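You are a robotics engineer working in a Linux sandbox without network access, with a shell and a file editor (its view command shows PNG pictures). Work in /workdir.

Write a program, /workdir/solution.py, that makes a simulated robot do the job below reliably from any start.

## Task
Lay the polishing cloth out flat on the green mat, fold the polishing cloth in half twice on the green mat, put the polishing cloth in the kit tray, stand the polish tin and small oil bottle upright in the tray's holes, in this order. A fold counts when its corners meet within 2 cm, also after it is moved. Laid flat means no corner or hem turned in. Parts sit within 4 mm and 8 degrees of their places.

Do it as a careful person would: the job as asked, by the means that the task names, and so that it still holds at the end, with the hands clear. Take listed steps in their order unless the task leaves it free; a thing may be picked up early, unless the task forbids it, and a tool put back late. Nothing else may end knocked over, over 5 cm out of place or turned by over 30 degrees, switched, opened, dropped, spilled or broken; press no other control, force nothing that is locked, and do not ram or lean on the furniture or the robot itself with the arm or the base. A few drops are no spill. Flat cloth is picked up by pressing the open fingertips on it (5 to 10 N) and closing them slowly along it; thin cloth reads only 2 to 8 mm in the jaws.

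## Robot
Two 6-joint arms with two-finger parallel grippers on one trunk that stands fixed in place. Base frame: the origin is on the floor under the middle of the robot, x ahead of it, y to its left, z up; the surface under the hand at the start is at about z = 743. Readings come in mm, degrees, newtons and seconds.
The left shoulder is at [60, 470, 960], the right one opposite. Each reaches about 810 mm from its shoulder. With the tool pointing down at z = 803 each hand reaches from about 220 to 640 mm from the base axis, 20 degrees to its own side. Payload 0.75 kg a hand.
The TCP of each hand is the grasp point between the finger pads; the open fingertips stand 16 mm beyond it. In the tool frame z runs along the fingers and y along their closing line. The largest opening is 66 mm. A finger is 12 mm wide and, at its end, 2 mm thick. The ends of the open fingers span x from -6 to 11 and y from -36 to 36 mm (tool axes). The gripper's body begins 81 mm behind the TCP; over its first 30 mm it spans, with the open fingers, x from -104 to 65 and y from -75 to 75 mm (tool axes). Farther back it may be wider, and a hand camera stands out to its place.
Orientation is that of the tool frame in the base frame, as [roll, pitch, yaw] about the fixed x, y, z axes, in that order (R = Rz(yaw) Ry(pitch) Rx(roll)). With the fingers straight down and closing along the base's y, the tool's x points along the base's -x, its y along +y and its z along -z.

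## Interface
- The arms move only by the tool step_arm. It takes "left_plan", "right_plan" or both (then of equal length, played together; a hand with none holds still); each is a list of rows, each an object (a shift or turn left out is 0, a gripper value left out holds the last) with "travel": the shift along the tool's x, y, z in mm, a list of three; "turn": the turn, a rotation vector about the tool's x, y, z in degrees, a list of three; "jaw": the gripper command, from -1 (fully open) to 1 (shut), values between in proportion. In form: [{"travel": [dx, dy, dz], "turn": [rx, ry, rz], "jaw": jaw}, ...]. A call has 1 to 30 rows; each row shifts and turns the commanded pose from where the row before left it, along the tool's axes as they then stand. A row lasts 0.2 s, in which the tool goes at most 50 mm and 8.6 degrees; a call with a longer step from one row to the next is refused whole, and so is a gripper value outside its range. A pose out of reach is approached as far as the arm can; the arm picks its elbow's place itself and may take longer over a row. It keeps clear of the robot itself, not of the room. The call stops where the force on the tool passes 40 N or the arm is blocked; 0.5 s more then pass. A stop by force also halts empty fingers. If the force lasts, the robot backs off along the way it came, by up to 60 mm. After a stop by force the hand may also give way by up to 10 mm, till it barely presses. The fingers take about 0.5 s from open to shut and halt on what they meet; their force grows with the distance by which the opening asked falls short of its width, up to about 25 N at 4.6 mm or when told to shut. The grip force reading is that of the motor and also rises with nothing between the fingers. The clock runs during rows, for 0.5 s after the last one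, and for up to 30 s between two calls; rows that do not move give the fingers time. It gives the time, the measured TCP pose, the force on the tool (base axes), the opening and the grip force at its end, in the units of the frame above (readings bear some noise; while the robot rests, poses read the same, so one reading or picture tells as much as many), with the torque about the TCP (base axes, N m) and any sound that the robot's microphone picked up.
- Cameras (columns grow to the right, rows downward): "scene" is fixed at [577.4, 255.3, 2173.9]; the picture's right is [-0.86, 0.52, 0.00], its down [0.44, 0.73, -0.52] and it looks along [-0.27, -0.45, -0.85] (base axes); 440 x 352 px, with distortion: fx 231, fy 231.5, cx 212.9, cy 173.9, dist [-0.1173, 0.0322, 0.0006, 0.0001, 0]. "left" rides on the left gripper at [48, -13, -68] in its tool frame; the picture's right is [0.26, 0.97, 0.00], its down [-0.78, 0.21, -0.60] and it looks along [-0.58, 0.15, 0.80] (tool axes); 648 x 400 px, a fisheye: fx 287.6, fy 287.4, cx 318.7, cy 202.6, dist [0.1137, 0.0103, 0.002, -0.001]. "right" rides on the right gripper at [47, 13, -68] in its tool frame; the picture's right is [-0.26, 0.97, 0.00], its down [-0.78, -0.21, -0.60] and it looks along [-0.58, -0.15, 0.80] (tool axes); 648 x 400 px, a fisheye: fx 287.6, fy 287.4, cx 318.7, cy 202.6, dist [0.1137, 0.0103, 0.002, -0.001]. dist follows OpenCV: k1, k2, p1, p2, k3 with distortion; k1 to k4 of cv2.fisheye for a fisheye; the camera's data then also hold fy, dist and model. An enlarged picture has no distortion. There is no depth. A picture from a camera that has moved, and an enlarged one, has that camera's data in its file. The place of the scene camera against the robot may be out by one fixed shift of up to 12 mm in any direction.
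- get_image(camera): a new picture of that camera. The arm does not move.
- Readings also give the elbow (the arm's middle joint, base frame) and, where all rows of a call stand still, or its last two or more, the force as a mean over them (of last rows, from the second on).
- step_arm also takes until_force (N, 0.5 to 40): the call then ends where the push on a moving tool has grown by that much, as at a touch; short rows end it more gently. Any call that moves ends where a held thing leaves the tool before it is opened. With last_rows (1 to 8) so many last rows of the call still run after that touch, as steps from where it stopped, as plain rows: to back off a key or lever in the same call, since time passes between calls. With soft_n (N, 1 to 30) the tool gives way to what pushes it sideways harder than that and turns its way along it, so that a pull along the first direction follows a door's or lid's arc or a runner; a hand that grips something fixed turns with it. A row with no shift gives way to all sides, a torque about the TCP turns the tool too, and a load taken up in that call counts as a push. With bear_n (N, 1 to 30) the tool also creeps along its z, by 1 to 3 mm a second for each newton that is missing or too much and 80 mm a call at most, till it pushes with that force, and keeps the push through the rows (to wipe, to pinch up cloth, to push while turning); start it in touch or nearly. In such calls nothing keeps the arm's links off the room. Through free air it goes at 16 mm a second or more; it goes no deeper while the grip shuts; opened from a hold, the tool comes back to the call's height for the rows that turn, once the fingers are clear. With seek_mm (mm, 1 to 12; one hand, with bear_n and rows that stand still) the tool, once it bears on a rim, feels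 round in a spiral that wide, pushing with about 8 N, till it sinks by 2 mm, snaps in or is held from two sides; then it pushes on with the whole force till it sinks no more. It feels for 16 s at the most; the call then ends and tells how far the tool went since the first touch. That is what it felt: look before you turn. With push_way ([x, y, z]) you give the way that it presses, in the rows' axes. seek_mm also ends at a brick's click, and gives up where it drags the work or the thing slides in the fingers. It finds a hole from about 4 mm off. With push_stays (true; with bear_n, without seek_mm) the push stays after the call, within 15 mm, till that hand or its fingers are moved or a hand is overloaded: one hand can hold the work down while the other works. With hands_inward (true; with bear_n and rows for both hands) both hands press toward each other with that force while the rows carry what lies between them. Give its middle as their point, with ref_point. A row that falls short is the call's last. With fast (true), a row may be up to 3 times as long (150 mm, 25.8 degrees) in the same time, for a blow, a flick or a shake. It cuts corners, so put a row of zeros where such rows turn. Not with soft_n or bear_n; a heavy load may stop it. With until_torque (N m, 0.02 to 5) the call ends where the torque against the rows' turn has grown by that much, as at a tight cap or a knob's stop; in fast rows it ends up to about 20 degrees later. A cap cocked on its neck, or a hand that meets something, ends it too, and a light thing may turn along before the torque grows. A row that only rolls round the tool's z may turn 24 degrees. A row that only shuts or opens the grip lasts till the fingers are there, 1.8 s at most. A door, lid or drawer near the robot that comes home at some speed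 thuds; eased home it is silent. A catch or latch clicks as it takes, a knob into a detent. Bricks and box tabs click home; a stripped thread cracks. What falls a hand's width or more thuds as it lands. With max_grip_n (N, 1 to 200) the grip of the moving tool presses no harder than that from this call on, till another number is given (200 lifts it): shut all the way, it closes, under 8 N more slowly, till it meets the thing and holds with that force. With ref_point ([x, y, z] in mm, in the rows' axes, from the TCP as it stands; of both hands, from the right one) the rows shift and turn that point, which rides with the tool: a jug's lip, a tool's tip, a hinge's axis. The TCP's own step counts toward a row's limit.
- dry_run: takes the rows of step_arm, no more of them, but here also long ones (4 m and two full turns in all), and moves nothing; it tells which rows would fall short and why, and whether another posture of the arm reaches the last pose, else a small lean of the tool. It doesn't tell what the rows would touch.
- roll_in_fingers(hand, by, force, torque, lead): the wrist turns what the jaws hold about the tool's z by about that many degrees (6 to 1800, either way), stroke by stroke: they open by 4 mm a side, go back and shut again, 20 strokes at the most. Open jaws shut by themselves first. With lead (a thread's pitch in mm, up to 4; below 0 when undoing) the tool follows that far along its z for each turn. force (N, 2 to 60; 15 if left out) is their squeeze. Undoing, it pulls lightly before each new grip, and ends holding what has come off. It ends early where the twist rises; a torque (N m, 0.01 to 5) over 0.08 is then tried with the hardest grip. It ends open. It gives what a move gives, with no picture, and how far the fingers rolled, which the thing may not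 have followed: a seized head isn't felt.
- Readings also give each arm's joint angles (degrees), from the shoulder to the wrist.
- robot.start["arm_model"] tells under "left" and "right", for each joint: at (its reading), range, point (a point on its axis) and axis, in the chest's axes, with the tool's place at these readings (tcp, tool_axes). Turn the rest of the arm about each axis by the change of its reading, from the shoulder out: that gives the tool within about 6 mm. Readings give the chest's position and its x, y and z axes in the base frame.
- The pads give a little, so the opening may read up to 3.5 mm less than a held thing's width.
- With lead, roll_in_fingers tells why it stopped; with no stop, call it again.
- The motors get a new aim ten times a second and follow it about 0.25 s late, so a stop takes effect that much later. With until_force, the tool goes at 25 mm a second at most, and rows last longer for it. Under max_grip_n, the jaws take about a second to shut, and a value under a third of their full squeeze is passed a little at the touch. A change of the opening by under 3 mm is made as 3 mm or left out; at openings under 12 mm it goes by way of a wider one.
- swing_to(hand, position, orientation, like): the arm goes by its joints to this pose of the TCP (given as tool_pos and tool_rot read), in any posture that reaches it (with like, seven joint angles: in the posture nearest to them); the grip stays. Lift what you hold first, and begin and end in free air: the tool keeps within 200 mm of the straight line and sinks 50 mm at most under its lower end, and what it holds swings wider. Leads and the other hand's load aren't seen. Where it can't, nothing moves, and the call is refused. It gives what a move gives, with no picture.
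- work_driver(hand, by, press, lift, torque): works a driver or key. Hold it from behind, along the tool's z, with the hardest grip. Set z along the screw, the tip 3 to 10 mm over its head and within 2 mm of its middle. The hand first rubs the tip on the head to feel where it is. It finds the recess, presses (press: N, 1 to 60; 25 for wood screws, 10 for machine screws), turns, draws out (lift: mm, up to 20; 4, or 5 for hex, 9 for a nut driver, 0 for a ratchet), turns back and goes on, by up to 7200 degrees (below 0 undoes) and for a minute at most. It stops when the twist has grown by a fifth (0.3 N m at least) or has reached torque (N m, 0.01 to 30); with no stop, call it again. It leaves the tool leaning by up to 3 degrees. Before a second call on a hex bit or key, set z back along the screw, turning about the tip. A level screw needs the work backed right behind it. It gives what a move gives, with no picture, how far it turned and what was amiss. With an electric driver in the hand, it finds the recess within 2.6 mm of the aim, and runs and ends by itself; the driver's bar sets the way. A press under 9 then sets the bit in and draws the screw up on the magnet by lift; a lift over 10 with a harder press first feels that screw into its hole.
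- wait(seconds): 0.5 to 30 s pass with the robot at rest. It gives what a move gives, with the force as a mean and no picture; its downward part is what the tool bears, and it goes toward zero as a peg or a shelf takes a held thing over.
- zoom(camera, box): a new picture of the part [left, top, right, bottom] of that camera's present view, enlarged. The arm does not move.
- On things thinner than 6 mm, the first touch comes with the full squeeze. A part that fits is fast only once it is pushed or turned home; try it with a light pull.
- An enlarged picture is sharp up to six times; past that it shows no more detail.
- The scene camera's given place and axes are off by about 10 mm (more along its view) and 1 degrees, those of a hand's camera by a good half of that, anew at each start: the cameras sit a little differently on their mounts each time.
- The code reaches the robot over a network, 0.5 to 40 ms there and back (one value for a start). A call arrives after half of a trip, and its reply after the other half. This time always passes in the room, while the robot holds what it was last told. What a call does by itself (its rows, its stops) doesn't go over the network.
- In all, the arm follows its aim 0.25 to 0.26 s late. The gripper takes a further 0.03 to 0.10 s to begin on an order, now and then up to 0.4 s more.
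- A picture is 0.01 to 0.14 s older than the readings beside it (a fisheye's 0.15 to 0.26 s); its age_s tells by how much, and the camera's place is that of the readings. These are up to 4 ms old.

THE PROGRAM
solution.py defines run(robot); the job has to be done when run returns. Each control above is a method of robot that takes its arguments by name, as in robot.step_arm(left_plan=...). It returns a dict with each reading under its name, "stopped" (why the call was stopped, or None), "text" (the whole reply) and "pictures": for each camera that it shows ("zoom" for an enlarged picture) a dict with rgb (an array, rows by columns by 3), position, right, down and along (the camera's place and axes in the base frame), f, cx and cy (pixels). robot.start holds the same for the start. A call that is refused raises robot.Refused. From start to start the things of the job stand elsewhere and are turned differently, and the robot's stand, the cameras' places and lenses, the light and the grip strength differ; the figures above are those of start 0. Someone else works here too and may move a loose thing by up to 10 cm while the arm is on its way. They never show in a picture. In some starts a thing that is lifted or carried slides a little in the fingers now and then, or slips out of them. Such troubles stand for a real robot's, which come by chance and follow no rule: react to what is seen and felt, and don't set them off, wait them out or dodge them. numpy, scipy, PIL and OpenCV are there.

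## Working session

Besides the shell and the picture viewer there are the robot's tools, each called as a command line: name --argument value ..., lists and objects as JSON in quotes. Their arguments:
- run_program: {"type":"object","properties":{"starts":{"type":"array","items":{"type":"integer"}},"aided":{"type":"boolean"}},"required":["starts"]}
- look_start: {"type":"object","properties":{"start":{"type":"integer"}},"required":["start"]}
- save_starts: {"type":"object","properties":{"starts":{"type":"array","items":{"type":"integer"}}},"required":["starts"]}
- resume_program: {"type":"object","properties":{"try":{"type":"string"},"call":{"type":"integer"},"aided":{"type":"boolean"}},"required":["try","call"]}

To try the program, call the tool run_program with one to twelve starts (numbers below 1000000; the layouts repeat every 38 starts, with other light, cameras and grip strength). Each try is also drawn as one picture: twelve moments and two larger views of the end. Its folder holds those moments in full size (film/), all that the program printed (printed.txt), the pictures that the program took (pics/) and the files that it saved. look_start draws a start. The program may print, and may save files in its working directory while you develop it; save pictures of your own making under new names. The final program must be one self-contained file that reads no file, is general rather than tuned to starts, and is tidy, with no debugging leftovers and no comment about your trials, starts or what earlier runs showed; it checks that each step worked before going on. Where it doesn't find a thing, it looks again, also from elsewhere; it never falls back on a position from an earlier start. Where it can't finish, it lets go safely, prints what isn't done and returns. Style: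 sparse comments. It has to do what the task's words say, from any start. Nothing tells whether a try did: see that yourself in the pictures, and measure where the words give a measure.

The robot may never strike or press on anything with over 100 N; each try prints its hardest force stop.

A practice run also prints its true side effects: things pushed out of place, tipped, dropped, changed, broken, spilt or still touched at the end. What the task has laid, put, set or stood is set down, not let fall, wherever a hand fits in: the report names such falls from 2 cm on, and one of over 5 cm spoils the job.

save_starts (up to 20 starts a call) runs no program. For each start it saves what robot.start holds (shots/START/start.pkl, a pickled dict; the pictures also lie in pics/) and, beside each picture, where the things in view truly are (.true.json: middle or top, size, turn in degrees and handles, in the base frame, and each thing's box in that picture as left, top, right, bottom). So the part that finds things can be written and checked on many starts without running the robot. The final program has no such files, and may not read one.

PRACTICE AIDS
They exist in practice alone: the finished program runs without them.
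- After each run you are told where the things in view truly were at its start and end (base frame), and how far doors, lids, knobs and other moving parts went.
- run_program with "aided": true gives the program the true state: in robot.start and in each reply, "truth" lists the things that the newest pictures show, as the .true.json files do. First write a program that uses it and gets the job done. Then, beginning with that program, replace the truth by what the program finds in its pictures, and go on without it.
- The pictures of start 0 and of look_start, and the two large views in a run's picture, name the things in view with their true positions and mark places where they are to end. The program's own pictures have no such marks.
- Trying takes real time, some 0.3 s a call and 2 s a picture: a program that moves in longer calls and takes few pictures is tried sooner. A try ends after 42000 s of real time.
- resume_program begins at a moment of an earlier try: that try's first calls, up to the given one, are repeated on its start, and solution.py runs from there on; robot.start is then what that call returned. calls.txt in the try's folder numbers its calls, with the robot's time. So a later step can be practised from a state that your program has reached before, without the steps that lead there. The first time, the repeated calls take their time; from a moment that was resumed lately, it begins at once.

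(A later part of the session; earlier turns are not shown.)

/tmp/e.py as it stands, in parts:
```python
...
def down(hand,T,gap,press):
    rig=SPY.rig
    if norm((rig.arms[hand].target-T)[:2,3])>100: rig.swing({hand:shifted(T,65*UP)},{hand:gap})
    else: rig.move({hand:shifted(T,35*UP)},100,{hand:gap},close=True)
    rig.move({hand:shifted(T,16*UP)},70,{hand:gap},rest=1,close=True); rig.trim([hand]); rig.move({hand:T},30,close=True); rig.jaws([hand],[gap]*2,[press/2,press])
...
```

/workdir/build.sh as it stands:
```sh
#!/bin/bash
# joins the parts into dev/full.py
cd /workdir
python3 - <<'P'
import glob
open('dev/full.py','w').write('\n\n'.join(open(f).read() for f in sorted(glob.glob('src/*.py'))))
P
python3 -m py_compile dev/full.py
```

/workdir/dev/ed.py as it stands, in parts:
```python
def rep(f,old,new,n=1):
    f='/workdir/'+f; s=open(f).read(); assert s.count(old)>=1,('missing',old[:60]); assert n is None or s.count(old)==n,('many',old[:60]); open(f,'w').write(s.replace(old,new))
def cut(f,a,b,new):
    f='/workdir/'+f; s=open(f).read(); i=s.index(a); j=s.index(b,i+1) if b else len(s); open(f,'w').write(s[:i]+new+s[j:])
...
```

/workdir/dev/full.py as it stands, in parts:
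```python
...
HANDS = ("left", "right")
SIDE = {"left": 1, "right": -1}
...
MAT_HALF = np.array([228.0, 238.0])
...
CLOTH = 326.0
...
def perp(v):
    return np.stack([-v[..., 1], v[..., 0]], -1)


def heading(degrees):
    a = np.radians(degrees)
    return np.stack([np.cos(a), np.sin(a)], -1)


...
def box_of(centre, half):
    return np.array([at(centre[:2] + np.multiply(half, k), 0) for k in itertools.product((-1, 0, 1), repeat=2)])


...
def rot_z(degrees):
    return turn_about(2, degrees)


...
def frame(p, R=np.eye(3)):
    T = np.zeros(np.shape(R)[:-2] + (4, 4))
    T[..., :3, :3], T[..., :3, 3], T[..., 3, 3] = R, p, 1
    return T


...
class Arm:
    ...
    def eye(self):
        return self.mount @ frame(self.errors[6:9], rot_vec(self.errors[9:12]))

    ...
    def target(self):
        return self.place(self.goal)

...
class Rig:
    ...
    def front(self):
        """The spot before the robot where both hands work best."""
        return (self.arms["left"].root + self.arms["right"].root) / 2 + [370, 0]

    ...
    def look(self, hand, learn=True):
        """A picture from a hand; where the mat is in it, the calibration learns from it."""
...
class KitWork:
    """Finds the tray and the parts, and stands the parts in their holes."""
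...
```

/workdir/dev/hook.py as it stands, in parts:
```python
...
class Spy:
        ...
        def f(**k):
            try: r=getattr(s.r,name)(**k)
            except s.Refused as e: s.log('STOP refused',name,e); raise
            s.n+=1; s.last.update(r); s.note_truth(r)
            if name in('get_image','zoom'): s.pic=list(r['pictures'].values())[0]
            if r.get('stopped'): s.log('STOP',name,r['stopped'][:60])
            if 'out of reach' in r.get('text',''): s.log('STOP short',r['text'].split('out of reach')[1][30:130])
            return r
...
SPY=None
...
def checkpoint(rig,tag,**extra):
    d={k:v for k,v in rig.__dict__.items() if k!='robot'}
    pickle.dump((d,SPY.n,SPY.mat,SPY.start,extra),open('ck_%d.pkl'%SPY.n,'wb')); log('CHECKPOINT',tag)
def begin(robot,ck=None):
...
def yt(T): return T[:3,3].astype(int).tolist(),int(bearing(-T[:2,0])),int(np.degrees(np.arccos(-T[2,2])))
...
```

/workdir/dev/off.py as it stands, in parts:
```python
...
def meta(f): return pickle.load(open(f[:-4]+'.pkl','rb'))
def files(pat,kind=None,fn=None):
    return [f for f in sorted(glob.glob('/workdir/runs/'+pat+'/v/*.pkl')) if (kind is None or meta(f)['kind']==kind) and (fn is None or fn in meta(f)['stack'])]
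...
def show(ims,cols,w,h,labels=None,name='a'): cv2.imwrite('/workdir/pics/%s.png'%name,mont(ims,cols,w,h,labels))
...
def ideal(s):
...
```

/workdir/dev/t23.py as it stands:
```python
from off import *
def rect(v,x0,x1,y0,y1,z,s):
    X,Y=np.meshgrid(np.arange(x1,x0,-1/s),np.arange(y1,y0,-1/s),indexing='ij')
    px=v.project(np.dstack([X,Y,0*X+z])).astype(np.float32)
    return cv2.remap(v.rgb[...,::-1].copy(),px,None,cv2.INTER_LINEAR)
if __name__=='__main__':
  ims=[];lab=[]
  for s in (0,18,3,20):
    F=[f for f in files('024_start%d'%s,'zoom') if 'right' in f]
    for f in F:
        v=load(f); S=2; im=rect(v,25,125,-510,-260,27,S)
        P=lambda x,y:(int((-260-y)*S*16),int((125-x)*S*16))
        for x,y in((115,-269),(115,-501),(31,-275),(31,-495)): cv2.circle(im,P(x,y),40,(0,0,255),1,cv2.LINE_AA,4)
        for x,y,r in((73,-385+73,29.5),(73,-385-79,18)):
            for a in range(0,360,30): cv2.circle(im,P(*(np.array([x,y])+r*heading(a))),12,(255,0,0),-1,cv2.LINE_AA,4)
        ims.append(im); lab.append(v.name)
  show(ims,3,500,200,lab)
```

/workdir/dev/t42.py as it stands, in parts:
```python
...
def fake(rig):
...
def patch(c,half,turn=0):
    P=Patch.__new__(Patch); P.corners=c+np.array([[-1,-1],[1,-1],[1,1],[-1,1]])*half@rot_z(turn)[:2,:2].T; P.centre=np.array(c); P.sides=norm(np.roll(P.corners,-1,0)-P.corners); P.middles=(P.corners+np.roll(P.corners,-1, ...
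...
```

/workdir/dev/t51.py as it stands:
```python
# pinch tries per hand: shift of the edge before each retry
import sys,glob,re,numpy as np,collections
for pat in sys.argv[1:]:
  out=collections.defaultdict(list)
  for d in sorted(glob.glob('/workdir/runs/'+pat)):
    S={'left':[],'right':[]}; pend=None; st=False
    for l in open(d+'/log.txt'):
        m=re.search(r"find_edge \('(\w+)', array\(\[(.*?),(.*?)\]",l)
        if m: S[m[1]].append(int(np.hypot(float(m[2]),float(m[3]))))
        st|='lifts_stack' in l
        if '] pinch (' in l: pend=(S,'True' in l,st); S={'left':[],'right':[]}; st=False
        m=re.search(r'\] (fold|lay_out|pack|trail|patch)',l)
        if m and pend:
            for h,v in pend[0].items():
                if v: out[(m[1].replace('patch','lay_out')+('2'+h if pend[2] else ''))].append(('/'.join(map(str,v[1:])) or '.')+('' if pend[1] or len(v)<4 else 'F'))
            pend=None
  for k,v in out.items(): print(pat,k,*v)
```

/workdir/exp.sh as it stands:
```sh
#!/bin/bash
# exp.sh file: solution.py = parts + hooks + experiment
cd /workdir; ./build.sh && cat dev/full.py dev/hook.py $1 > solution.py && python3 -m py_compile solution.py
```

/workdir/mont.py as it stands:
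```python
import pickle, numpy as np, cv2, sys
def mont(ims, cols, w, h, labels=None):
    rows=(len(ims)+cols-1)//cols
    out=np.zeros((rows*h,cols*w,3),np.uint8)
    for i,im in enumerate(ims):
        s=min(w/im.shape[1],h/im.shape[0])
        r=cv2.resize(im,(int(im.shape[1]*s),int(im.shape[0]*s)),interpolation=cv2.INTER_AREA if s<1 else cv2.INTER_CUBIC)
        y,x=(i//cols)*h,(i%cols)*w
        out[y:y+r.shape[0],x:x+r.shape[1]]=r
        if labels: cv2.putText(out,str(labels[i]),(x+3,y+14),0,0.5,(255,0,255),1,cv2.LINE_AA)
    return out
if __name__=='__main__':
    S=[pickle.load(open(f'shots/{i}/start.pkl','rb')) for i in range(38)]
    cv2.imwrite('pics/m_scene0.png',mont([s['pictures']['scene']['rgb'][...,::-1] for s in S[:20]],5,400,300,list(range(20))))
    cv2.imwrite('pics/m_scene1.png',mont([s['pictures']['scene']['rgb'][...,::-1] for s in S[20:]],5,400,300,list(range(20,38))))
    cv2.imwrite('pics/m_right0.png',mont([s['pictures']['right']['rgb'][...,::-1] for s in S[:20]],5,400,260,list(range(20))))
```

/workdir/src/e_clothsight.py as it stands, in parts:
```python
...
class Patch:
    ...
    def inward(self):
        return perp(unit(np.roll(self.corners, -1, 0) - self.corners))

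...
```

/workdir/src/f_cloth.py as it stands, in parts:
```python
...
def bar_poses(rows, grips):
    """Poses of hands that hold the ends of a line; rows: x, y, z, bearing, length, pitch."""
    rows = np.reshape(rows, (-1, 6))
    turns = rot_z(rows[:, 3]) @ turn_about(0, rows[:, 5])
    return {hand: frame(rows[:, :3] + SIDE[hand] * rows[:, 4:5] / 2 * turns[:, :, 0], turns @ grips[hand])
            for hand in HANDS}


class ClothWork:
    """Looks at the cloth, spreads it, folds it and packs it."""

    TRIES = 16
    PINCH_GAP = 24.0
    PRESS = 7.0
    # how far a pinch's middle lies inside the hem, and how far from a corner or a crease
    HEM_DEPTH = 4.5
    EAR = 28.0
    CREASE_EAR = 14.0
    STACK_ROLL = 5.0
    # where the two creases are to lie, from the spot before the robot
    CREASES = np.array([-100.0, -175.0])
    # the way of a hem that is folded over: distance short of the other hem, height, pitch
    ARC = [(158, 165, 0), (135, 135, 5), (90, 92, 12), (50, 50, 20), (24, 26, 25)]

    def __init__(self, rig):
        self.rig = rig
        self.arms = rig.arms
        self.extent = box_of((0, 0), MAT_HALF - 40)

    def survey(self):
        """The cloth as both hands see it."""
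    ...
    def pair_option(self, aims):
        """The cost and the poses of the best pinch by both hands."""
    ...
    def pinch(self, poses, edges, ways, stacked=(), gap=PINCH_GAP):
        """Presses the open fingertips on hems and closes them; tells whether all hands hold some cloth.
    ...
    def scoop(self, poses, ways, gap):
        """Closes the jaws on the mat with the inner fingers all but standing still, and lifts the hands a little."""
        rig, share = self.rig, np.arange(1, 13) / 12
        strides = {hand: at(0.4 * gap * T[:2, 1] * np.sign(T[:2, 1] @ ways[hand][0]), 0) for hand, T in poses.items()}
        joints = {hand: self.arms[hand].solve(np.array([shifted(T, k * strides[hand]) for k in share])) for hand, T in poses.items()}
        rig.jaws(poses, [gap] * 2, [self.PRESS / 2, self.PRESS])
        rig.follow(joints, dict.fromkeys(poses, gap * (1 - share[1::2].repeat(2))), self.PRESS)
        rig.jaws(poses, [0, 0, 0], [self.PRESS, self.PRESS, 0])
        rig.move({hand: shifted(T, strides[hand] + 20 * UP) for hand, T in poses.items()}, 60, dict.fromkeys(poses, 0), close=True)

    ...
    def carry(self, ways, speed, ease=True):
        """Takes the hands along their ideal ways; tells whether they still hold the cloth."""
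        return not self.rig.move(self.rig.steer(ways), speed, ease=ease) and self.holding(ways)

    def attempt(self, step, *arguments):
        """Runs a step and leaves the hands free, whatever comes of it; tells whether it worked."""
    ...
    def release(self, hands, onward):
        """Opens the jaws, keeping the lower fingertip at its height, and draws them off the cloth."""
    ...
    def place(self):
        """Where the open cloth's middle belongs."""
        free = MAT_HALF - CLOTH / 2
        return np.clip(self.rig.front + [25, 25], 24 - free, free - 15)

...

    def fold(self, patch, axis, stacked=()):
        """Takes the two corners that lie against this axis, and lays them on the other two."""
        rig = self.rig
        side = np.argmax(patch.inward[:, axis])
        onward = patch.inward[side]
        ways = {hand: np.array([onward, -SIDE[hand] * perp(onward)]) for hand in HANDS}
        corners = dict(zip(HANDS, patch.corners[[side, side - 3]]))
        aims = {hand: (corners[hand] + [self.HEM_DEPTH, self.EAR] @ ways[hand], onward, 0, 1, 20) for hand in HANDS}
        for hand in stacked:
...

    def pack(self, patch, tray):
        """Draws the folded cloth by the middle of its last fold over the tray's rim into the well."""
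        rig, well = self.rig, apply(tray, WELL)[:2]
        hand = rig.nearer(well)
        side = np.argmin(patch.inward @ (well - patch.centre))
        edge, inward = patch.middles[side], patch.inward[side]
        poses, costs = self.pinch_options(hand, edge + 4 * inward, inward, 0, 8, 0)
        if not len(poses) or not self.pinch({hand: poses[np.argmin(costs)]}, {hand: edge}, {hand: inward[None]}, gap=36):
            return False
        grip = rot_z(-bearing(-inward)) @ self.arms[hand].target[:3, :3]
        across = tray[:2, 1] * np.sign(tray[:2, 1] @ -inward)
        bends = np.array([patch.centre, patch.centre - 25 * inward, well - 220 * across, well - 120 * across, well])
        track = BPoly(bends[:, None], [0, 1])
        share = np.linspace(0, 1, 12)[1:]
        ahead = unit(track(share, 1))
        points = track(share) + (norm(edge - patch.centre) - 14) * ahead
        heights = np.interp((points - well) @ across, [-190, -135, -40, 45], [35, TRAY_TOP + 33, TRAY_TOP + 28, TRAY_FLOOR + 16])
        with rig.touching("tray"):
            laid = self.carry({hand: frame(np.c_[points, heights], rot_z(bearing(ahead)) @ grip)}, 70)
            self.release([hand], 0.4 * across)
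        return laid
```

```bash
cd /workdir/dev; python3 t43.py '040*' '(fold|pack) True' 105 185 1 8; python3 t50.py '040*'; python3 t51.py '040*'; cat t50.py; cat t43.py
```

```text
31
0 0147 l  D133 short20 l159 bite25 1:2,-8,2 | 0 0147 r  D143 short5 l152 bite22 2:6,-15,13 | 
0 0202 r F2 D152 short16 l160 bite18 1:-6,-4,2 2:13,5,8 3:-10,17,6 | 
10 0095 l  D148 short25 l161 bite25 3:-5,-6,4 | 10 0095 r  D151 short12 l161 bite12 2:0,2,7 | 
10 0137 r F2 D138 short14 l155 bite26 3:-4,5,3 1:-9,12,21 2:6,4,9 | 
10 0301 l  D133 short21 l160 bite23 3:1,-7,1 | 10 0301 r  D149 short13 l157 bite22 0:-4,-1,14 | 
10 0387 r F2 D139 short20 l164 bite15 3:-8,-2,2 0:11,4,1 1:-4,5,15 | 
11 0109 l  D100 short5 l137 bite52 0:11,1,25 | 11 0109 r  D131 short19 l154 bite33 1:-13,10,30 | 
11 0181 r F2 D133 short19 l154 bite33 3:6,32,6 1:21,-17,2 2:3,-5,13 | 
20 0097 l  D144 short19 l163 bite14 3:-6,-12,8 | 20 0097 r  D135 short12 l150 bite35 2:2,0,5 | 
20 0136 r F2 D147 short20 l159 bite23 3:-13,6,5 1:-16,17,23 2:9,-2,14 | 
20 0285 l  D128 short15 l155 bite26 3:-2,-20,13 | 20 0285 r  D140 short12 l163 bite8 2:-6,-7,6 | 
21 0168 l  D151 short15 l162 bite12 0:-3,1,5 | 21 0168 r  D138 short18 l159 bite23 3:2,8,2 | 
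21 0229 r F2 D141 short10 l147 bite39 1:-1,-3,1 2:-21,13,27 3:13,-1,1 | 
26 0117 l  D140 short10 l150 bite32 2:12,-1,3 | 26 0117 r  D146 short20 l165 bite13 3:-3,6,3 | 
26 0171 r F2 D134 short14 l153 bite31 2:-1,-13,1 0:-7,-5,22 3:14,-10,8 | 
28 0136 l  D148 short17 l162 bite14 0:-3,-5,3 | 28 0136 r  D149 short17 l164 bite11 3:-16,13,10 | 
28 0175 r F2 D131 short19 l155 bite30 1:-1,-4,1 2:-10,-4,12 3:5,7,8 | 
3 0087 l  D155 short19 l163 bite14 3:-20,-13,7 | 3 0087 r  D146 short14 l161 bite14 2:-7,5,17 | 
3 0145 r F2 D140 short13 l165 bite5 3:-12,20,6 1:-17,1,7 2:2,12,1 | 
3 0326 l  D126 short16 l156 bite25 1:1,-2,10 | 3 0326 r  D141 short8 l154 bite23 0:3,-16,15 | 
3 0383 r F2 D150 short16 l165 bite7 2:8,5,1 0:18,9,19 3:-16,10,16 | 
-0.8176201926961464 [139.75  21.73] [11.58  9.95] 6.684799078370206
040* lay_out . . . . . 6 . . . . . . . . . . . . . 4 . . . . . . 5 . . . . . . . . . . 3/4 11 . . . . . . . . . . . 14 . 6 . . 3 . . . . . . . 2 . . . . . . . . . 3
040* fold . . . 2 . . . . . . . . . . . . . . . . . .
040* fold2left . . . . . . 10/1 . . 1 .
040* fold2right 0 . 0/5/2 10/2 . 6/5/10F . 0 . 1 0
040* pack . . . . . . . . . .
040* trail . . . . . .
# per fold and side: reach of the lifted cloth, short at release, bottom length, true corner error
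from off import *
R=[]
for run in sorted(sum([glob.glob('/workdir/runs/'+p) for p in sys.argv[1].split(',')],[])):
    run=os.path.basename(run); F=files(run); M=[meta(f) for f in F]
    for i,m in enumerate(M):
        if 'rel_' in m['stack'] and 'fold' in m['stack'] and m['hand']=='right':
            j=i-1
            while M[j-1]['stack'][-1]=='fold': j-=1
            Z=[k for k in range(i,len(F)) if M[k]['kind']=='zoom'][:2]
            if len(Z)<2 or Z[1]>i+12: continue
            tips=lambda m:np.array([m['arms'][h][0][:3,3] for h in HANDS]); tr=lambda k:truth(types.SimpleNamespace(meta=M[k]))
            T0,C0,T1,C1,C2=tips(M[j+1]),tr(j+1),tips(m),tr(i),tr(Z[1]); low=np.flatnonzero(C0[:,2]<60); hi=np.flatnonzero(C0[:,2]>60)
            if len(low)!=2: continue
            P=Patch([ClothMap(load(F[k])) for k in Z]); on0=-perp(unit(T0[0]-T0[1])); on=-perp(unit(T1[0]-T1[1])); k=np.argmax(P.inward@on); second=on[1]>.7
            for s in (0,1)[int(second):]:
                b=low if second else low[[np.argmin(norm(C0[low]-T0[s]))]]; t=hi if second else hi[[np.argmin(norm(C0[hi]-T0[s]))]]
                B=(C2[b,:2]@on).max(); l=B-P.corners[[k,k-3][s]]@on; short=B-T1[s,:2]@on; D=((C0[b]-T0[s])[:,:2]@on0).max()
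                R.append((second,D,short+2*(161-l))); print(run[9:],os.path.basename(F[i])[:4],'lr'[s],'F2'*int(second),'D%.0f short%.0f l%.0f bite%.0f'%(D,short,l,R[-1][2]),*['%d:%d,%d,%d'%(q,*((C2[q]-C2[b[0]])[:2]@np.c_[on,perp(on)]),C2[q,2]) for q in [*b[1:],*t]],end=' | ')
            print()
R=np.array(R); r=R[R[:,0]==0]; print(np.corrcoef(r[:,1:].T)[0,1],r[:,1:].mean(0),r[:,1:].std(0),r[:,1:].sum(1).std())
# surveyed cloth after a logged event with the true corners: t43 'RUN*' event halfx halfy scale cols [which view]
from off import *
from t23 import rect
import re
ims=[];lab=[]; hx,hy,s,cols=map(float,sys.argv[3:7])
for run in sorted(sum([glob.glob('/workdir/runs/'+p) for p in sys.argv[1].split(',')],[])):
    run=os.path.basename(run); F=files(run,'zoom'); on=False
    for l in open('/workdir/runs/%s/log.txt'%run):
        if re.search(r'\] '+sys.argv[2],l): on=True
        m=re.match(r'\[(\d+) .*\] patch u([\d.]+)',l)
        if m and on:
            on=False; n=int(m[1]); v=load([f for f in F if int(os.path.basename(f)[:4])<=n][-1]); c=ClothMap(v).points(); c=(c.min(0)+c.max(0))/2
            im=cv2.resize(rect(v,c[0]-hx,c[0]+hx,c[1]-hy,c[1]+hy,3,2*s),None,fx=.5,fy=.5,interpolation=cv2.INTER_AREA); T=truth(v)
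            for t,col in zip(T if T is not None else [],((255,0,0),(0,0,255),(255,255,255),(255,0,255))):
                u=(int((c[1]+hy-t[1])*s),int((c[0]+hx-t[0])*s)); cv2.circle(im,u,2,col,-1); cv2.putText(im,'%d'%t[2],(u[0]+3,u[1]+11),0,.35,col,1)
            ims.append(im); lab.append('%s/%d'%(run[9:],n))
show(ims,int(cols),int(2*hy*s),int(2*hx*s),lab); print(len(ims))
```

```bash
cd /workdir/dev; python3 t43.py '040*' '(fold|pack) True' 105 185 1.1 4
```

```text
31
```

View /workdir/pics/a.png

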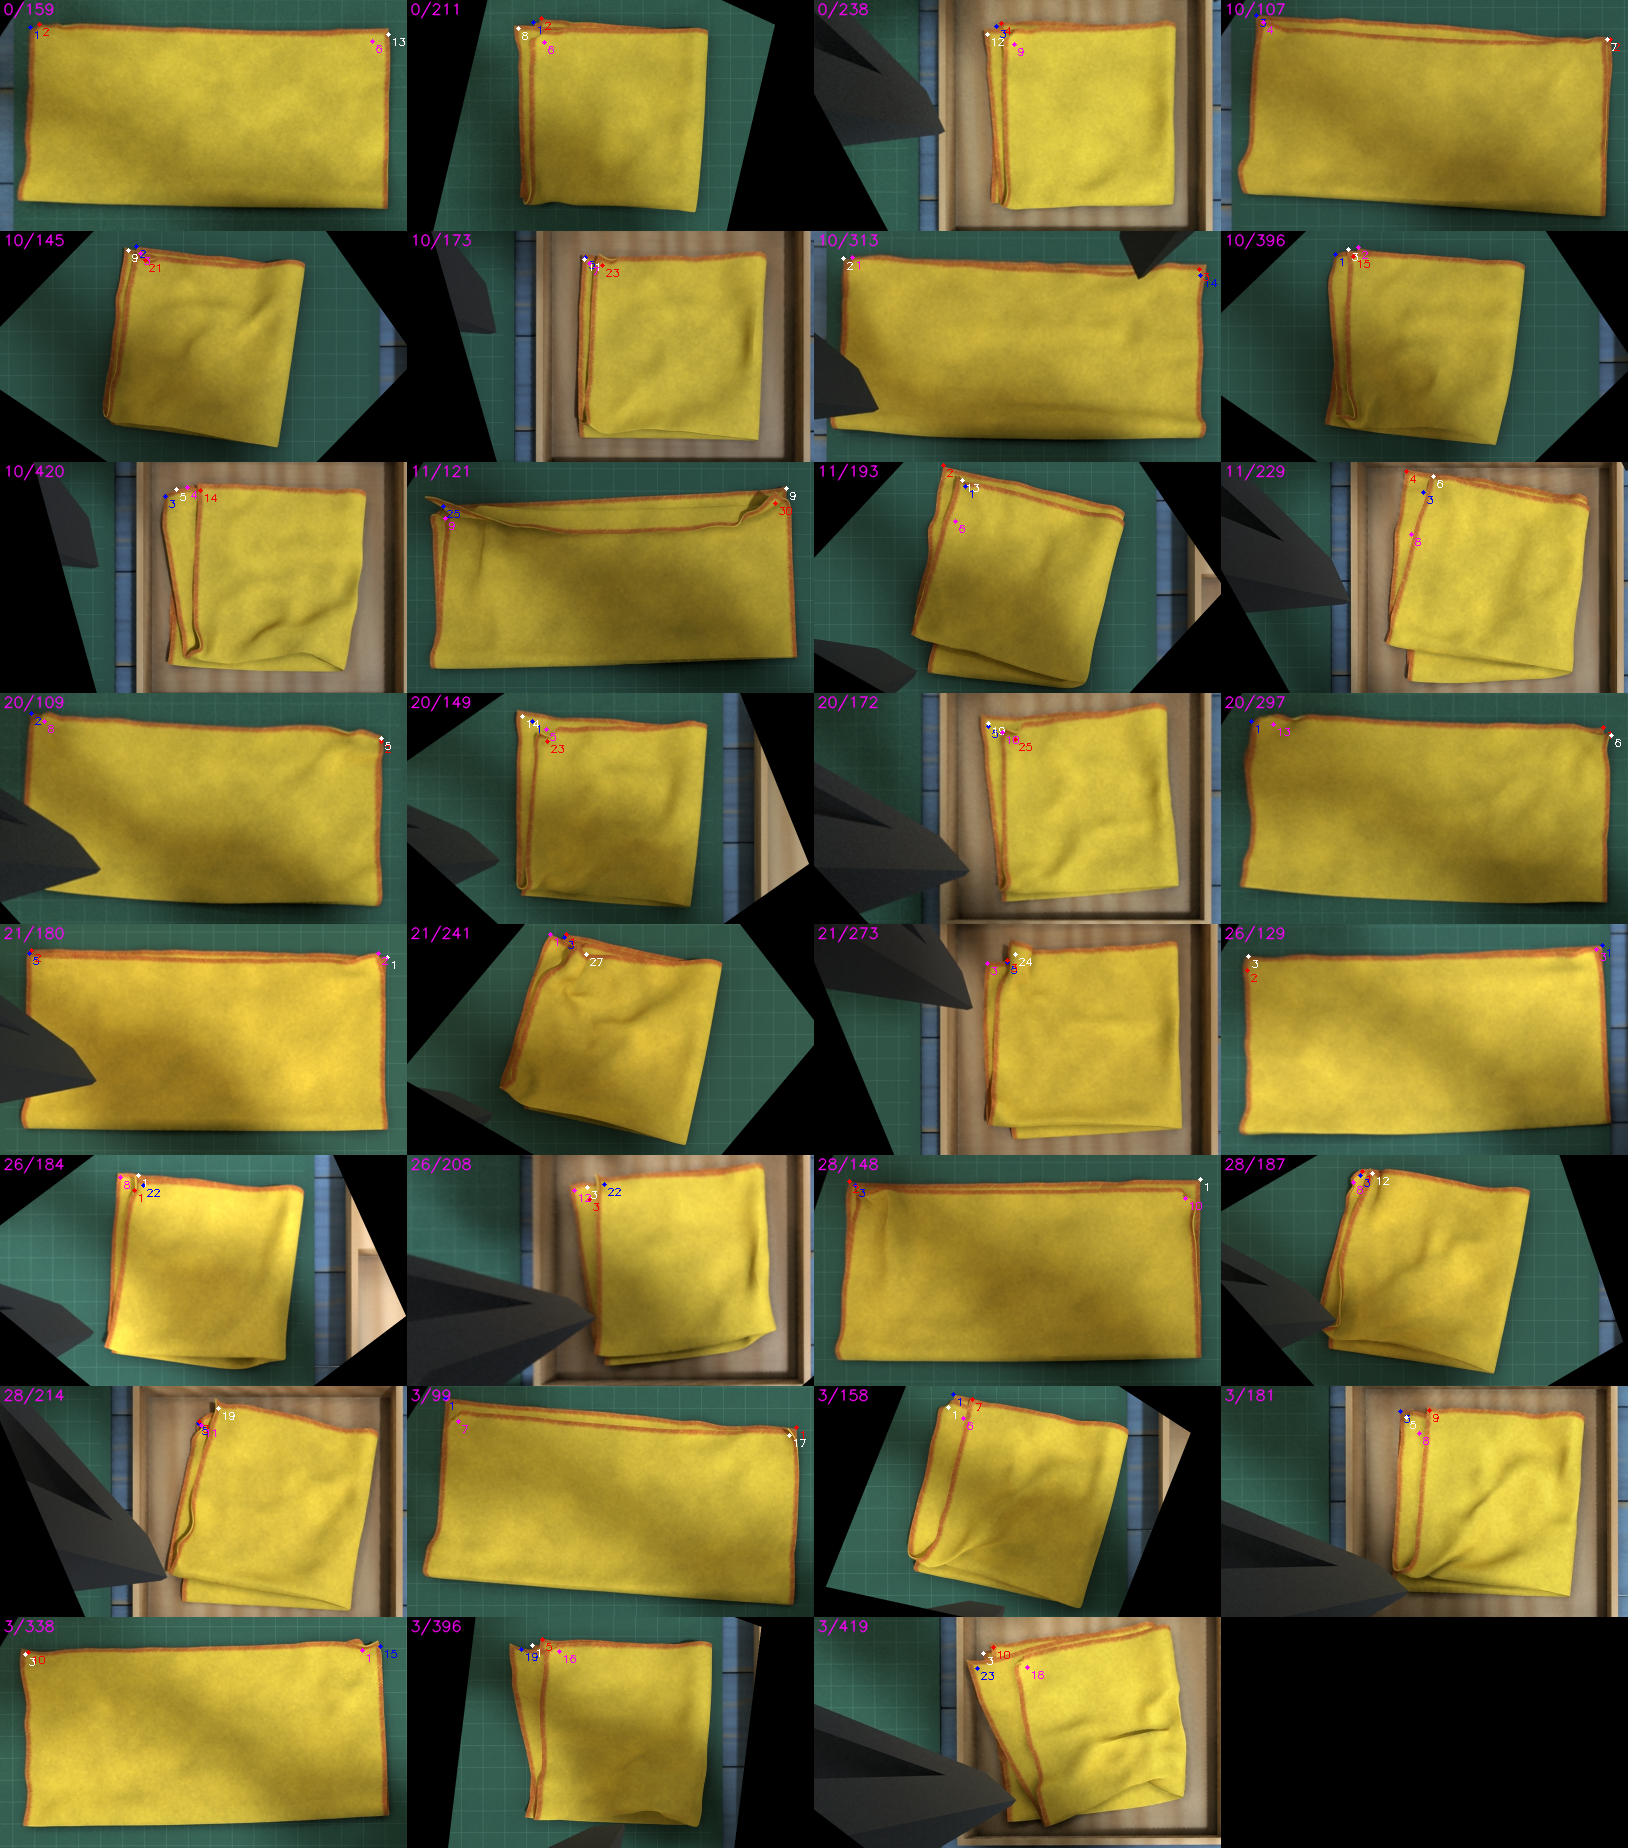

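```bash
cd /workdir/dev; cat t52.py; echo ------; cat off.py; echo -----; cat ed.py; echo ----; cat sp.py; grep -h CHECKPOINT ../runs/040_start{10,20,3}/log.txt; python3 - <<'E'
from off import *
F=files('040_start10','zoom'); m=meta(F[-1]); print([t for t in m['truth'] if 'cloth' in t['name']])
E
```

```text
# fold 2 + pack dry test with perturbed strips
from t42 import *
seen=set(); rng=np.random.default_rng(1)
for s in (7,18,10,1,26):
    o=[]
    for dx,turn in ((0,0),(-15,0),(15,0),(0,6),(0,-6),(-12,-5)):
        rig=ideal(s); W=ClothWork(fake(rig)); r=[]; _p,_r=W.pinch,W.release
        W.pinch=lambda P,*a,**k:(r.extend(sum([yt(T) for T in P.values()],())),_p(P,*a,**k))[1]
        W.release=lambda H,*a:(r.append(lean(rig.arms['right'].target)[1]),_r(H,*a))
        W.find_edge=lambda h,g,w:g; W.lifts_stack=lambda *a:True; rig.look=lambda *a,**k:None; full.ClothMap=lambda *a:None; full.fit_end=lambda S,m,o,w:(m,o)
        c=np.array([max(rig.front[0]+W.CREASES[0],-208)+72+dx,W.place[1]])
        try: r.append('ok' if W.fold(patch(c,[81,163],turn),1,['right']) else 'NO')
        except Failure as e: r.append(str(e)[:12])
        o.append(' '.join(map(str,r)))
    print(s,' | '.join(o))
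------
import sys,glob,pickle,os,time
sys.path.insert(0,'/workdir'); sys.path.insert(0,'/workdir/dev')
from full import *
from mont import mont
np.set_printoptions(precision=2,suppress=True,linewidth=190)
def load(f):
    f=f[:-4]; d=pickle.load(open(f+'.pkl','rb')); p=dict(d['p']); p['rgb']=cv2.imread(f+'.png')[...,::-1].copy()
    v=View(p,d['pose'],d['cast']); v.meta=d; v.name=f.split('/')[-3].replace('start','')+'/'+f.split('/')[-1]; return v
def meta(f): return pickle.load(open(f[:-4]+'.pkl','rb'))
def files(pat,kind=None,fn=None):
    return [f for f in sorted(glob.glob('/workdir/runs/'+pat+'/v/*.pkl')) if (kind is None or meta(f)['kind']==kind) and (fn is None or fn in meta(f)['stack'])]
def truth(v,name='polishing cloth',key='own_corners'):
    for t in v.meta['truth'] or []:
        if t['name']==name and key in t:
            x=np.array(t[key]); return x-v.meta['mat'] if x.ndim and x.shape[-1]==3 else x
def line(im,v,a,b,col,n=60):
    for u in v.project(np.linspace(a,b,n)): cv2.circle(im,(int(u[0]),int(u[1])),1,col,-1)
def show(ims,cols,w,h,labels=None,name='a'): cv2.imwrite('/workdir/pics/%s.png'%name,mont(ims,cols,w,h,labels))
def sends(run):
    f=open('/workdir/runs/%s/send.pkl'%run,'rb'); o=[]
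    while 1:
        try: o.append(pickle.load(f))
        except EOFError: return o
import types,full
_m=types.ModuleType('devmod'); sys.modules['devmod']=_m; _m.__dict__.update(full.__dict__)
def rig_of(run,k=-1):
    f=sorted(glob.glob('/workdir/runs/%s/ck_*.pkl'%run),key=lambda f:int(f.split('_')[-1][:-4]))[k]
    r=Rig.__new__(Rig); r.__dict__.update(pickle.load(open(f,'rb'))[0])
    for a in r.arms.values():
        if not hasattr(a,'low'): a.low=np.maximum(a.limits[:,0]+4,[-120,-30,32,-100,14,-168]); a.high=np.minimum(a.limits[:,1]-2,[120,70,165,100,124,168])
    return r
def yt(T): return int(bearing(-T[:2,0])),int(np.degrees(np.arccos(-T[2,2])))
import json
def ideal(s):
    st=pickle.load(open('/workdir/shots/%d/start.pkl'%s,'rb')); rig=Rig(types.SimpleNamespace(start=st)); T={}
    for f in glob.glob('/workdir/shots/%d/pics/*.true.json'%s):
        for t in json.load(open(f))['things']: T.setdefault(t['name'],{}).update(t)
    if 'green mat' not in T: return None
    mat=np.array(T['green mat']['top']); rig.mat=mat
    for a in rig.arms.values(): a.base=frame(-mat); a.goal=a.solve(a.home)
    for n in('polish tin','small oil bottle'):
        if n in T: t=T[n]; rig.things[n]=((np.array(t['centre'])-mat)[:2],np.array(t['size'][:2])/2,t['foot_top_z'][1]-743)
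    rig.things['tray']=(np.array([-40,-385.]),np.array([155,116.]),27); return rig
-----
def rep(f,old,new,n=1):
    f='/workdir/'+f; s=open(f).read(); assert s.count(old)>=1,('missing',old[:60]); assert n is None or s.count(old)==n,('many',old[:60]); open(f,'w').write(s.replace(old,new))
def cut(f,a,b,new):
    f='/workdir/'+f; s=open(f).read(); i=s.index(a); j=s.index(b,i+1) if b else len(s); open(f,'w').write(s[:i]+new+s[j:])
def add(f,new): open('/workdir/'+f,'a').write(new)
----
# compact summary of runs: sp.py 'RUN*' [verbose from fold on]
import sys,glob,re,os,ast,numpy as np
def mis(C,a):
    C=np.array(C,float); D=np.linalg.norm(C[:,None]-C,axis=-1)
    return [int(x) for x in min([D[0,1],D[2,3]],[D[0,3],D[1,2]],key=sum)] if a>.38 else int(D.max())
for d in sorted(sum([glob.glob('/workdir/runs/'+p) for p in sys.argv[1].split(',')],[])):
    o=[]; folding=False
    for l in open(d+'/log.txt'):
        m=re.match(r'\[(\d+) t(\d+) r\d+\] (\w+) ?(.*)',l)
        if not m:
            if re.match(r'[\w.]*(Error|Failure|Refused)',l): o.append(l.strip()[-70:])
            continue
        n,t,k,r=m.groups(); c=lambda s:re.sub(r' +',' ',re.sub(r"[(),']|\.(?=[ \]])|np\.|_(?= )",'',s)).replace('[ ','[')
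        if k=='patch':
            u=float(re.match(r'u([\d.]+)',r)[1]); a=float(re.search(r' a(\d\.\d+)',r)[1]); T=re.search(r'\[\[.*\]\]',r)
            if folding: o.append('<%s %s MIS %s>'%(n,c(r[r.index('['):T.start() if T else r.rindex(']')+1]),T and mis(ast.literal_eval(T[0]),a)))
            else: o.append('<%s a%.2f%s>'%(n,a,' u%.1f'%u if u<3 else ''))
        elif k=='pinch': o.append('p'+''.join(re.findall(r'W(\d+)',r))+c(re.search(r'\[.*?\]',r)[0]))
        elif k=='lay_out': folding=False; o.append('lay'+('' if 'True' in r else 'FAIL')+'/'.join(c(r).split()[1:3]))
        elif k in('fold','pack','trail','unpack','seated','insert','lifts_stack'): folding=k in('fold','pack'); o.append(k+('FAIL' if 'False' in r else ''))
        elif k=='STOP' and 'held thing' not in r: o.append('STOP%s %s'%(n,re.sub(r'^short.*row \d+:','',r)[:50]))
        elif k=='INFEASIBLE': o.append('INF%s %s'%(n,' '.join(re.findall(r'apart -?\d+|m-?\d+ r-?\d+',r))))
    print(os.path.basename(d)[9:]+':',*o,'t'+t)
[58 t85 r199] CHECKPOINT flat
[107 t141 r385] CHECKPOINT strip
[154 t199 r568] CHECKPOINT packet
[173 t227 r676] CHECKPOINT packed
[278 t407 r1129] CHECKPOINT flat
[313 t450 r1210] CHECKPOINT strip
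[401 t559 r1465] CHECKPOINT packet
[420 t588 r1538] CHECKPOINT packed
[72 t110 r296] CHECKPOINT flat
[109 t152 r436] CHECKPOINT strip
[154 t209 r614] CHECKPOINT packet
[172 t236 r760] CHECKPOINT packed
[260 t373 r1117] CHECKPOINT flat
[297 t415 r1194] CHECKPOINT strip
[64 t93 r227] CHECKPOINT flat
[99 t136 r348] CHECKPOINT strip
[163 t221 r628] CHECKPOINT packet
[181 t248 r738] CHECKPOINT packed
[303 t438 r1183] CHECKPOINT flat
[338 t482 r1258] CHECKPOINT strip
[401 t565 r1419] CHECKPOINT packet
[419 t592 r1484] CHECKPOINT packed
[{'name': 'polishing cloth', 'centre': [316.0, -396.0, 751.0], 'corners': [[390.0, -306.0, 746.0], [237.0, -310.0, 753.0], [231.0, -466.0, 756.0], [387.0, -486.0, 755.0]], 'top_z': 779.0, 'own_corners': [[390.0, -306.0, 746.0], [395.0, -338.0, 757.0], [396.0, -316.0, 748.0], [398.0, -326.0, 747.0]], 'lies_open': 0.26}]
```

```bash
cd /workdir; cp src/f_cloth.py old/f_cloth_cornerfold.py; cp src/e_clothsight.py old/e_clothsight_cornerfold.py; cd dev; cat t42.py; python3 - <<'E'
from ed import *
cut('src/f_cloth.py','    def fold(self, patch, axis','    def pack(','''    def fold(self, patch, axis):
        """Lifts the cloth by the ends of the crease, so that the halves hang side by side, and lays them down."""
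        side = np.argmax(patch.inward[:, axis])
        edges, ways = ({hand: values[side - 2 + SIDE[hand]] for hand in HANDS} for values in (patch.middles, patch.inward[:, None]))
        _, poses = self.pair_option({hand: (edges[hand] + self.CREASE_DEPTH * ways[hand][0], patch.inward[side], 0, 1, 0, 0)
                                     for hand in HANDS})
        if not poses or not self.pinch(poses, edges, ways, gap=self.CREASE_GAP):
            return False
        first, ahead = self.bar, np.eye(2)[axis]
        grips = {hand: rot_z(-first[3]) @ T[:3, :3] for hand, T in poses.items()}
        end = self.crease_place(axis)
        rows = [(*first[:2], 120, *first[3:])]
        rows += [(*end + short * ahead, z, 90 + 90 * axis, first[4] + 1, pitch) for short, z, pitch in self.DESCENT]
        if not self.carry(bar_poses(rows, grips), 90):
            return False
        self.release(HANDS, -ahead)
        self.extent = box_of(end + (CLOTH / 4 - 14) * ahead, [CLOTH / 4 + 25, CLOTH / (2 + 2 * axis) + 25])
        return True

    def crease_place(self, axis):
        """Where the middle of the first or the second crease belongs."""
        x = max(self.rig.front[0] - 90, 40 - MAT_HALF[0])
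        return np.array([x + CLOTH / 4 - 14, self.rig.front[1] - 30] if axis else [x, self.place[1]])

''')
cut('src/f_cloth.py','    CREASE_EAR =','    def __init__','''    CREASE_DEPTH = 10.0
    CREASE_GAP = 31.0
    # the way of a crease that is laid down: distance from its place, height, pitch
    DESCENT = [(205, 170, 0), (150, 125, 0), (45, 30, -35), (0, 11, -35)]

''')
rep('src/f_cloth.py','np.sign(T[:2, 1] @ ways[hand][0])','np.round(T[:2, 1] @ ways[hand][0])')
E
cd ..; ./build.sh; cd dev; cat > t54.py <<'E'
# hang fold dry test
from t42 import *
for s in (7,21,18,10,0,1,25,26,3):
    o=[]
    for axis,dx,turn in ((0,0,0),(0,20,5),(1,0,0),(1,-15,0),(1,15,6),(1,0,-6)):
        rig=ideal(s); W=ClothWork(fake(rig)); r=[]; _p,_r=W.pinch,W.release
        W.pinch=lambda P,*a,**k:(r.extend(sum([yt(T) for T in P.values()],())),_p(P,*a,**k))[1]
        W.release=lambda H,*a:(r.extend(['p%d'%np.degrees(np.arcsin(rig.arms[h].target[axis,2])) for h in H]),_r(H,*a))
        W.find_edge=lambda h,g,w:g; rig.look=lambda *a,**k:None
        P=patch(W.crease_place(0)+[67+dx,0],[81,163],turn) if axis else patch(W.place+[dx,0],[163,163],turn)
        try: r.append('ok' if W.fold(P,axis) else 'NO')
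        except Failure as e: r.append(str(e)[:12])
        o.append(' '.join(map(str,r)))
    print(s,' | '.join(o))
E
python3 t54.py
```

```text
# kinematic dry test of the folds on all layouts
from off import *
def fake(rig):
    rig.log=[]
    def send(joints,gaps=None,**k):
        J={h:np.array(r) for h,r in joints.items()}
        rig.log.append((rig.apart(J).min(),max((q[:,1]-rig.arms[h].high[1]-2).max() for h,q in J.items())))
        for h,r in joints.items():
            a=rig.arms[h]; a.command=r[-1]; a.joints=a.goal.copy()
            if gaps and h in gaps: a.gap=max(2,np.ravel(gaps[h])[-1])
        return False
    rig.send=send; return rig
def patch(c,half,turn=0):
    P=Patch.__new__(Patch); P.corners=c+np.array([[-1,-1],[1,-1],[1,1],[-1,1]])*half@rot_z(turn)[:2,:2].T; P.centre=np.array(c); P.sides=norm(np.roll(P.corners,-1,0)-P.corners); P.middles=(P.corners+np.roll(P.corners,-1,0))/2; return P
def lean(T): return (-T[:2,2]*57).round().astype(int).tolist()
if __name__=='__main__':
  seen=set()
  for s in range(38):
    rig=ideal(s)
    if not rig or tuple(rig.mat) in seen: continue
    seen.add(tuple(rig.mat)); W=ClothWork(fake(rig)); o=[]
    _p,_r=W.pinch,W.release
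    W.pinch=lambda P,*a,**k:(o.append(('P',[(int(norm(T[:2,3]-rig.arms[h].root)),*yt(T)) for h,T in P.items()])),_p(P,*a,**k))[1]
    W.release=lambda H,*a:(o.append(('R',[lean(rig.arms[h].target) for h in H])),_r(H,*a))
    try:
        W.find_edge=lambda h,g,w:g; W.lifts_stack=lambda *a:True; rig.look=lambda *a,**k:None; full.ClothMap=lambda *a:None; full.fit_end=lambda S,m,o,w:(m,o)
        o.append(W.fold(patch(W.place,[163,163]),0)); rig.withdraw()
        o.append(W.fold(patch(W.extent.mean(0)[:2],[81,163]),1,['right'])); rig.withdraw()
        o.append(W.pack(patch(W.extent.mean(0)[:2],[81,81]),frame([-40,-385,0])))
    except Failure as e: o.append(e)
    L=np.array(rig.log); print(s,rig.mat[:2].astype(int),str(o).translate(str.maketrans('','',"(),'")),'ap%.0f j2 %.1f'%(L[:,0].min(),L[:,1].max()))
7 -90 0 90 0 p35 p34 ok | -85 0 95 0 p35 p34 ok | 180 17 0 18 p10 p38 ok | 0 36 0 11 p14 p40 ok | -174 30 6 24 p9 p31 ok | 174 17 -6 18 p10 p38 ok
21 -90 0 90 0 p34 p34 ok | -85 0 95 0 p34 p34 ok | 180 17 0 18 p10 p38 ok | 0 36 0 11 p14 p40 ok | -174 30 6 24 p9 p31 ok | 174 17 -6 18 p10 p38 ok
18 -90 0 90 0 p40 p40 ok | -85 0 95 0 p40 p40 ok | 180 24 0 24 p11 p31 ok | 180 17 0 18 p10 p38 ok | -174 30 6 24 p10 p31 ok | 174 24 -6 24 p11 p31 ok
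10 -90 0 90 0 p34 p35 ok | -85 0 95 0 p34 p35 ok | NO | NO | NO | NO
0 -90 0 90 0 p35 p35 ok | -85 0 95 0 p34 p35 ok | NO | NO | NO | NO
1 -90 0 90 0 p35 p35 ok | -85 0 95 0 p35 p35 ok | NO | NO | NO | NO
25 -90 0 90 0 p35 p35 ok | -85 0 95 0 p35 p35 ok | NO | NO | NO | NO
26 -90 0 90 0 p34 p34 ok | -85 0 95 0 p34 p34 ok | NO | NO | NO | NO
3 -90 0 90 0 p35 p35 ok | -85 0 95 0 p35 p35 ok | NO | NO | NO | NO
```

```bash
cd /workdir/dev; cat > t55.py <<'E'
from t42 import *
rig=ideal(2); W=ClothWork(fake(rig)); rig.things={}
for th in (0,15,30,45):
    print('theta',th)
    for x in (340,370,400,430,460):
        o=[]
        for y in (-40,0,40,80):
            c=np.array([x,y])-rig.mat[:2]; d=heading(180-th)
            cost,P=W.pair_option({h:(c+SIDE[h]*71*d,perp(d),0,1,0,0) for h in HANDS})
            o.append('%-26s'%('-' if P is None else '%.2f '%cost+' '.join(map(str,sum([yt(T) for T in P.values()],())))))
        print(x,*o)
E
python3 t55.py
```

```text
theta 0
340 -                          -                          -                          -                         
370 0.30 0 24 0 6              -                          -                          -                         
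400 0.31 -180 12 0 6           -                          -                          -                         
430 0.47 -180 17 0 11          -                          -                          -                         
460 0.99 -180 30 0 24          -                          -                          -                         
theta 15
340 0.36 -14 11 -14 24         -                          -                          -                         
370 0.30 -14 24 -14 6          0.45 -14 29 -14 0          -                          -                         
400 0.30 -14 24 -14 6          0.94 165 17 -14 18         -                          -                         
430 0.71 -14 36 -14 11         -                          -                          -                         
460 1.24 165 24 -14 24         -                          -                          -                         
theta 30
340 0.33 -29 18 -29 17         0.33 -29 18 -29 17         -                          -                         
370 0.31 -29 24 -29 6          0.31 -29 24 -29 6          -                          -                         
400 0.31 -29 24 -29 6          0.45 -29 29 -29 0          -                          -                         
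430 0.31 -29 24 -29 6          -                          -                          -                         
460 1.04 -29 42 -29 18         -                          -                          -                         
theta 45
340 0.34 -45 24 -45 6          0.34 -45 24 -45 6          0.37 -45 18 -45 17         -                         
370 0.34 -45 24 -45 6          0.34 -45 24 -45 6          0.36 -45 18 -45 17         -                         
400 0.33 -45 24 -45 6          0.34 -45 24 -45 6          -                          -                         
430 0.33 -45 24 -45 6          -                          -                          -                         
460 0.33 -45 24 -45 6          -                          -                          -                         
```

```bash
cd /workdir/dev; python3 - <<'E'
from ed import *
rep('src/f_cloth.py','if axis else [x, self.place[1]])','if axis else [x + 10, self.rig.front[1] - 60])')
E
cat > e21.py <<'E'
@guarded
def run(robot):
    rig=begin(robot,'040_start10/ck_58.pkl'); W=ClothWork(rig); K=KitWork(rig); K.tray=frame([-40,-385,0]); P=SPY.extra['P']
    _c=W.carry
    def carry(ways,*a):
        for h in ways: rig.look(h,False)
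        return _c(ways,*a)
    W.carry=carry
    if W.attempt(W.fold,P,0):
        P=W.survey(); checkpoint(rig,'strip',P=P)
        if W.attempt(W.fold,P,1):
            P=W.survey(); checkpoint(rig,'packet',P=P)
E
cd ..; ./exp.sh dev/e21.py
```

```text
(no output)
```

resume_program --try "040_start10" --call 58 --aided true

```text
start 10: the program ran to its end; ended at 173 s after 57 calls; force stops 0; side effects: none; picture: runs/041_start10/film.png
truly, at the start (base frame, mm): polishing cloth middle [373.0, -40.0, 757.0], its own corners [[345.0, 59.0, 753.0], [378.0, -47.0, 744.0], [452.0, -190.0, 747.0], [308.0, 12.0, 744.0]], 27% lying open; green mat top [393.0, -19.0, 743.0], turned -90.0 degrees; kit tray top [314.0, -404.0, 745.0], turned -90.0 degrees; polish tin middle [247.0, 307.0, 754.0], turned 86.0 degrees; small oil bottle middle [528.0, 299.0, 777.0], turned 171.0 degrees; kit tray middle [353.0, -404.0, 755.0], turned -90.0 degrees
truly, at the end (base frame, mm): polishing cloth middle [385.0, 59.0, 752.0], its own corners [[491.0, 123.0, 746.0], [476.0, 112.0, 744.0], [436.0, 92.0, 744.0], [417.0, 156.0, 745.0]], 29% lying open; green mat top [393.0, -19.0, 743.0], turned -90.0 degrees; kit tray top [314.0, -404.0, 745.0], turned -90.0 degrees; polish tin middle [247.0, 307.0, 754.0], turned 86.0 degrees; small oil bottle middle [528.0, 299.0, 777.0], turned 171.0 degrees
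```

```bash
cd /workdir/dev; python3 sp.py '041*'; grep -E 'jaws|find_edge|pinch' ../runs/041_start10/log.txt | cut -c1-220; cat t40.py; ls ../runs/041_start10/v/*.png | xargs -n1 basename | tr '\n' ' '; python3 - <<'E'
from off import *
F=files('041_start10'); show([cv2.imread(f[:-4]+'.png') for f in F],4,486,300,[os.path.basename(f)[:-4]+' '+meta(f)['stack'][-1] for f in F])
E
```

```text
10: p11[1.9 2.1] fold <88 [160 335 168 324] b [1 4 7 0] r6 s10 a0.51 [100 100 100 4]  MIS [9, 10]> p11[1.9 2.2] fold <115 [160 197 190 180] b [7 2 34 13] r29 s41 a0.30 [1 100 87 15]  MIS 81> t173
[61 t91 r5] find_edge ('left', array([ 0., -1.]))
[62 t91 r6] find_edge ('right', array([ 0. , -0.3]))
[65 t95 r15] jaws [('l', array([ 0.4,  1.9, -1. ]), array([-3.,  1., 14.]), 31.0), ('r', array([ 0.5, -0.1,  0.4]), array([ 1.,  1., 12.]), 31.0)]
[67 t102 r56] jaws [('l', array([-0.1,  0.7, -0.8]), array([-2.,  2.,  5.]), 1.9), ('r', array([ 0.9, -0.6,  0.5]), array([1., 3., 6.]), 2.2)]
[68 t103 r61] pinch (True, [1.9, 2.1], [('l', [60, 190, 1], -91, 0), ('r', [51, -109, 1], 88, 0)], 'W11')
[91 t136 r142] find_edge ('left', array([-3., -0.]))
[92 t136 r143] find_edge ('right', array([-0.8,  0. ]))
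[95 t140 r155] jaws [('l', array([-0.4,  1.5, -1.4]), array([ 0.,  1., 11.]), 30.9), ('r', array([0. , 0.1, 1.1]), array([ 0., -1., 14.]), 30.9)]
[97 t146 r195] jaws [('l', array([ 1.1,  0.2, -1.6]), array([  5., -11.,   3.]), 1.9), ('r', array([-1.3,  3.3,  1.6]), array([-0., -1.,  5.]), 2.2)]
[98 t147 r202] pinch (True, [1.9, 2.2], [('l', [-29, -43, 2], 179, 17), ('r', [112, -40, 1], 0, 6)], 'W11')
# t40.py cols w h run:n[,n..] ...  raw views
from off import *
ims=[];lab=[]
for a in sys.argv[4:]:
    r,ns=a.split(':')
    for n in ns.split(','):
        for f in glob.glob('/workdir/runs/%s/[vs]/%04d_*.png'%(r,int(n))):
            im=cv2.imread(f); ims.append(im); lab.append(r.replace('start','')+'/'+os.path.basename(f)[:-4])
show(ims,*map(int,sys.argv[1:4]),lab)
0061_left.png 0062_right.png 0070_left.png 0071_right.png 0075_left.png 0076_right.png 0081_left.png 0082_right.png 0085_left.png 0086_right.png 0087_left.png 0088_right.png 0091_left.png 0092_right.png 0100_left.png 0101_right.png 0105_left.png 0106_right.png 0112_left.png 0113_right.png 0114_left.png 0115_right.png 
```

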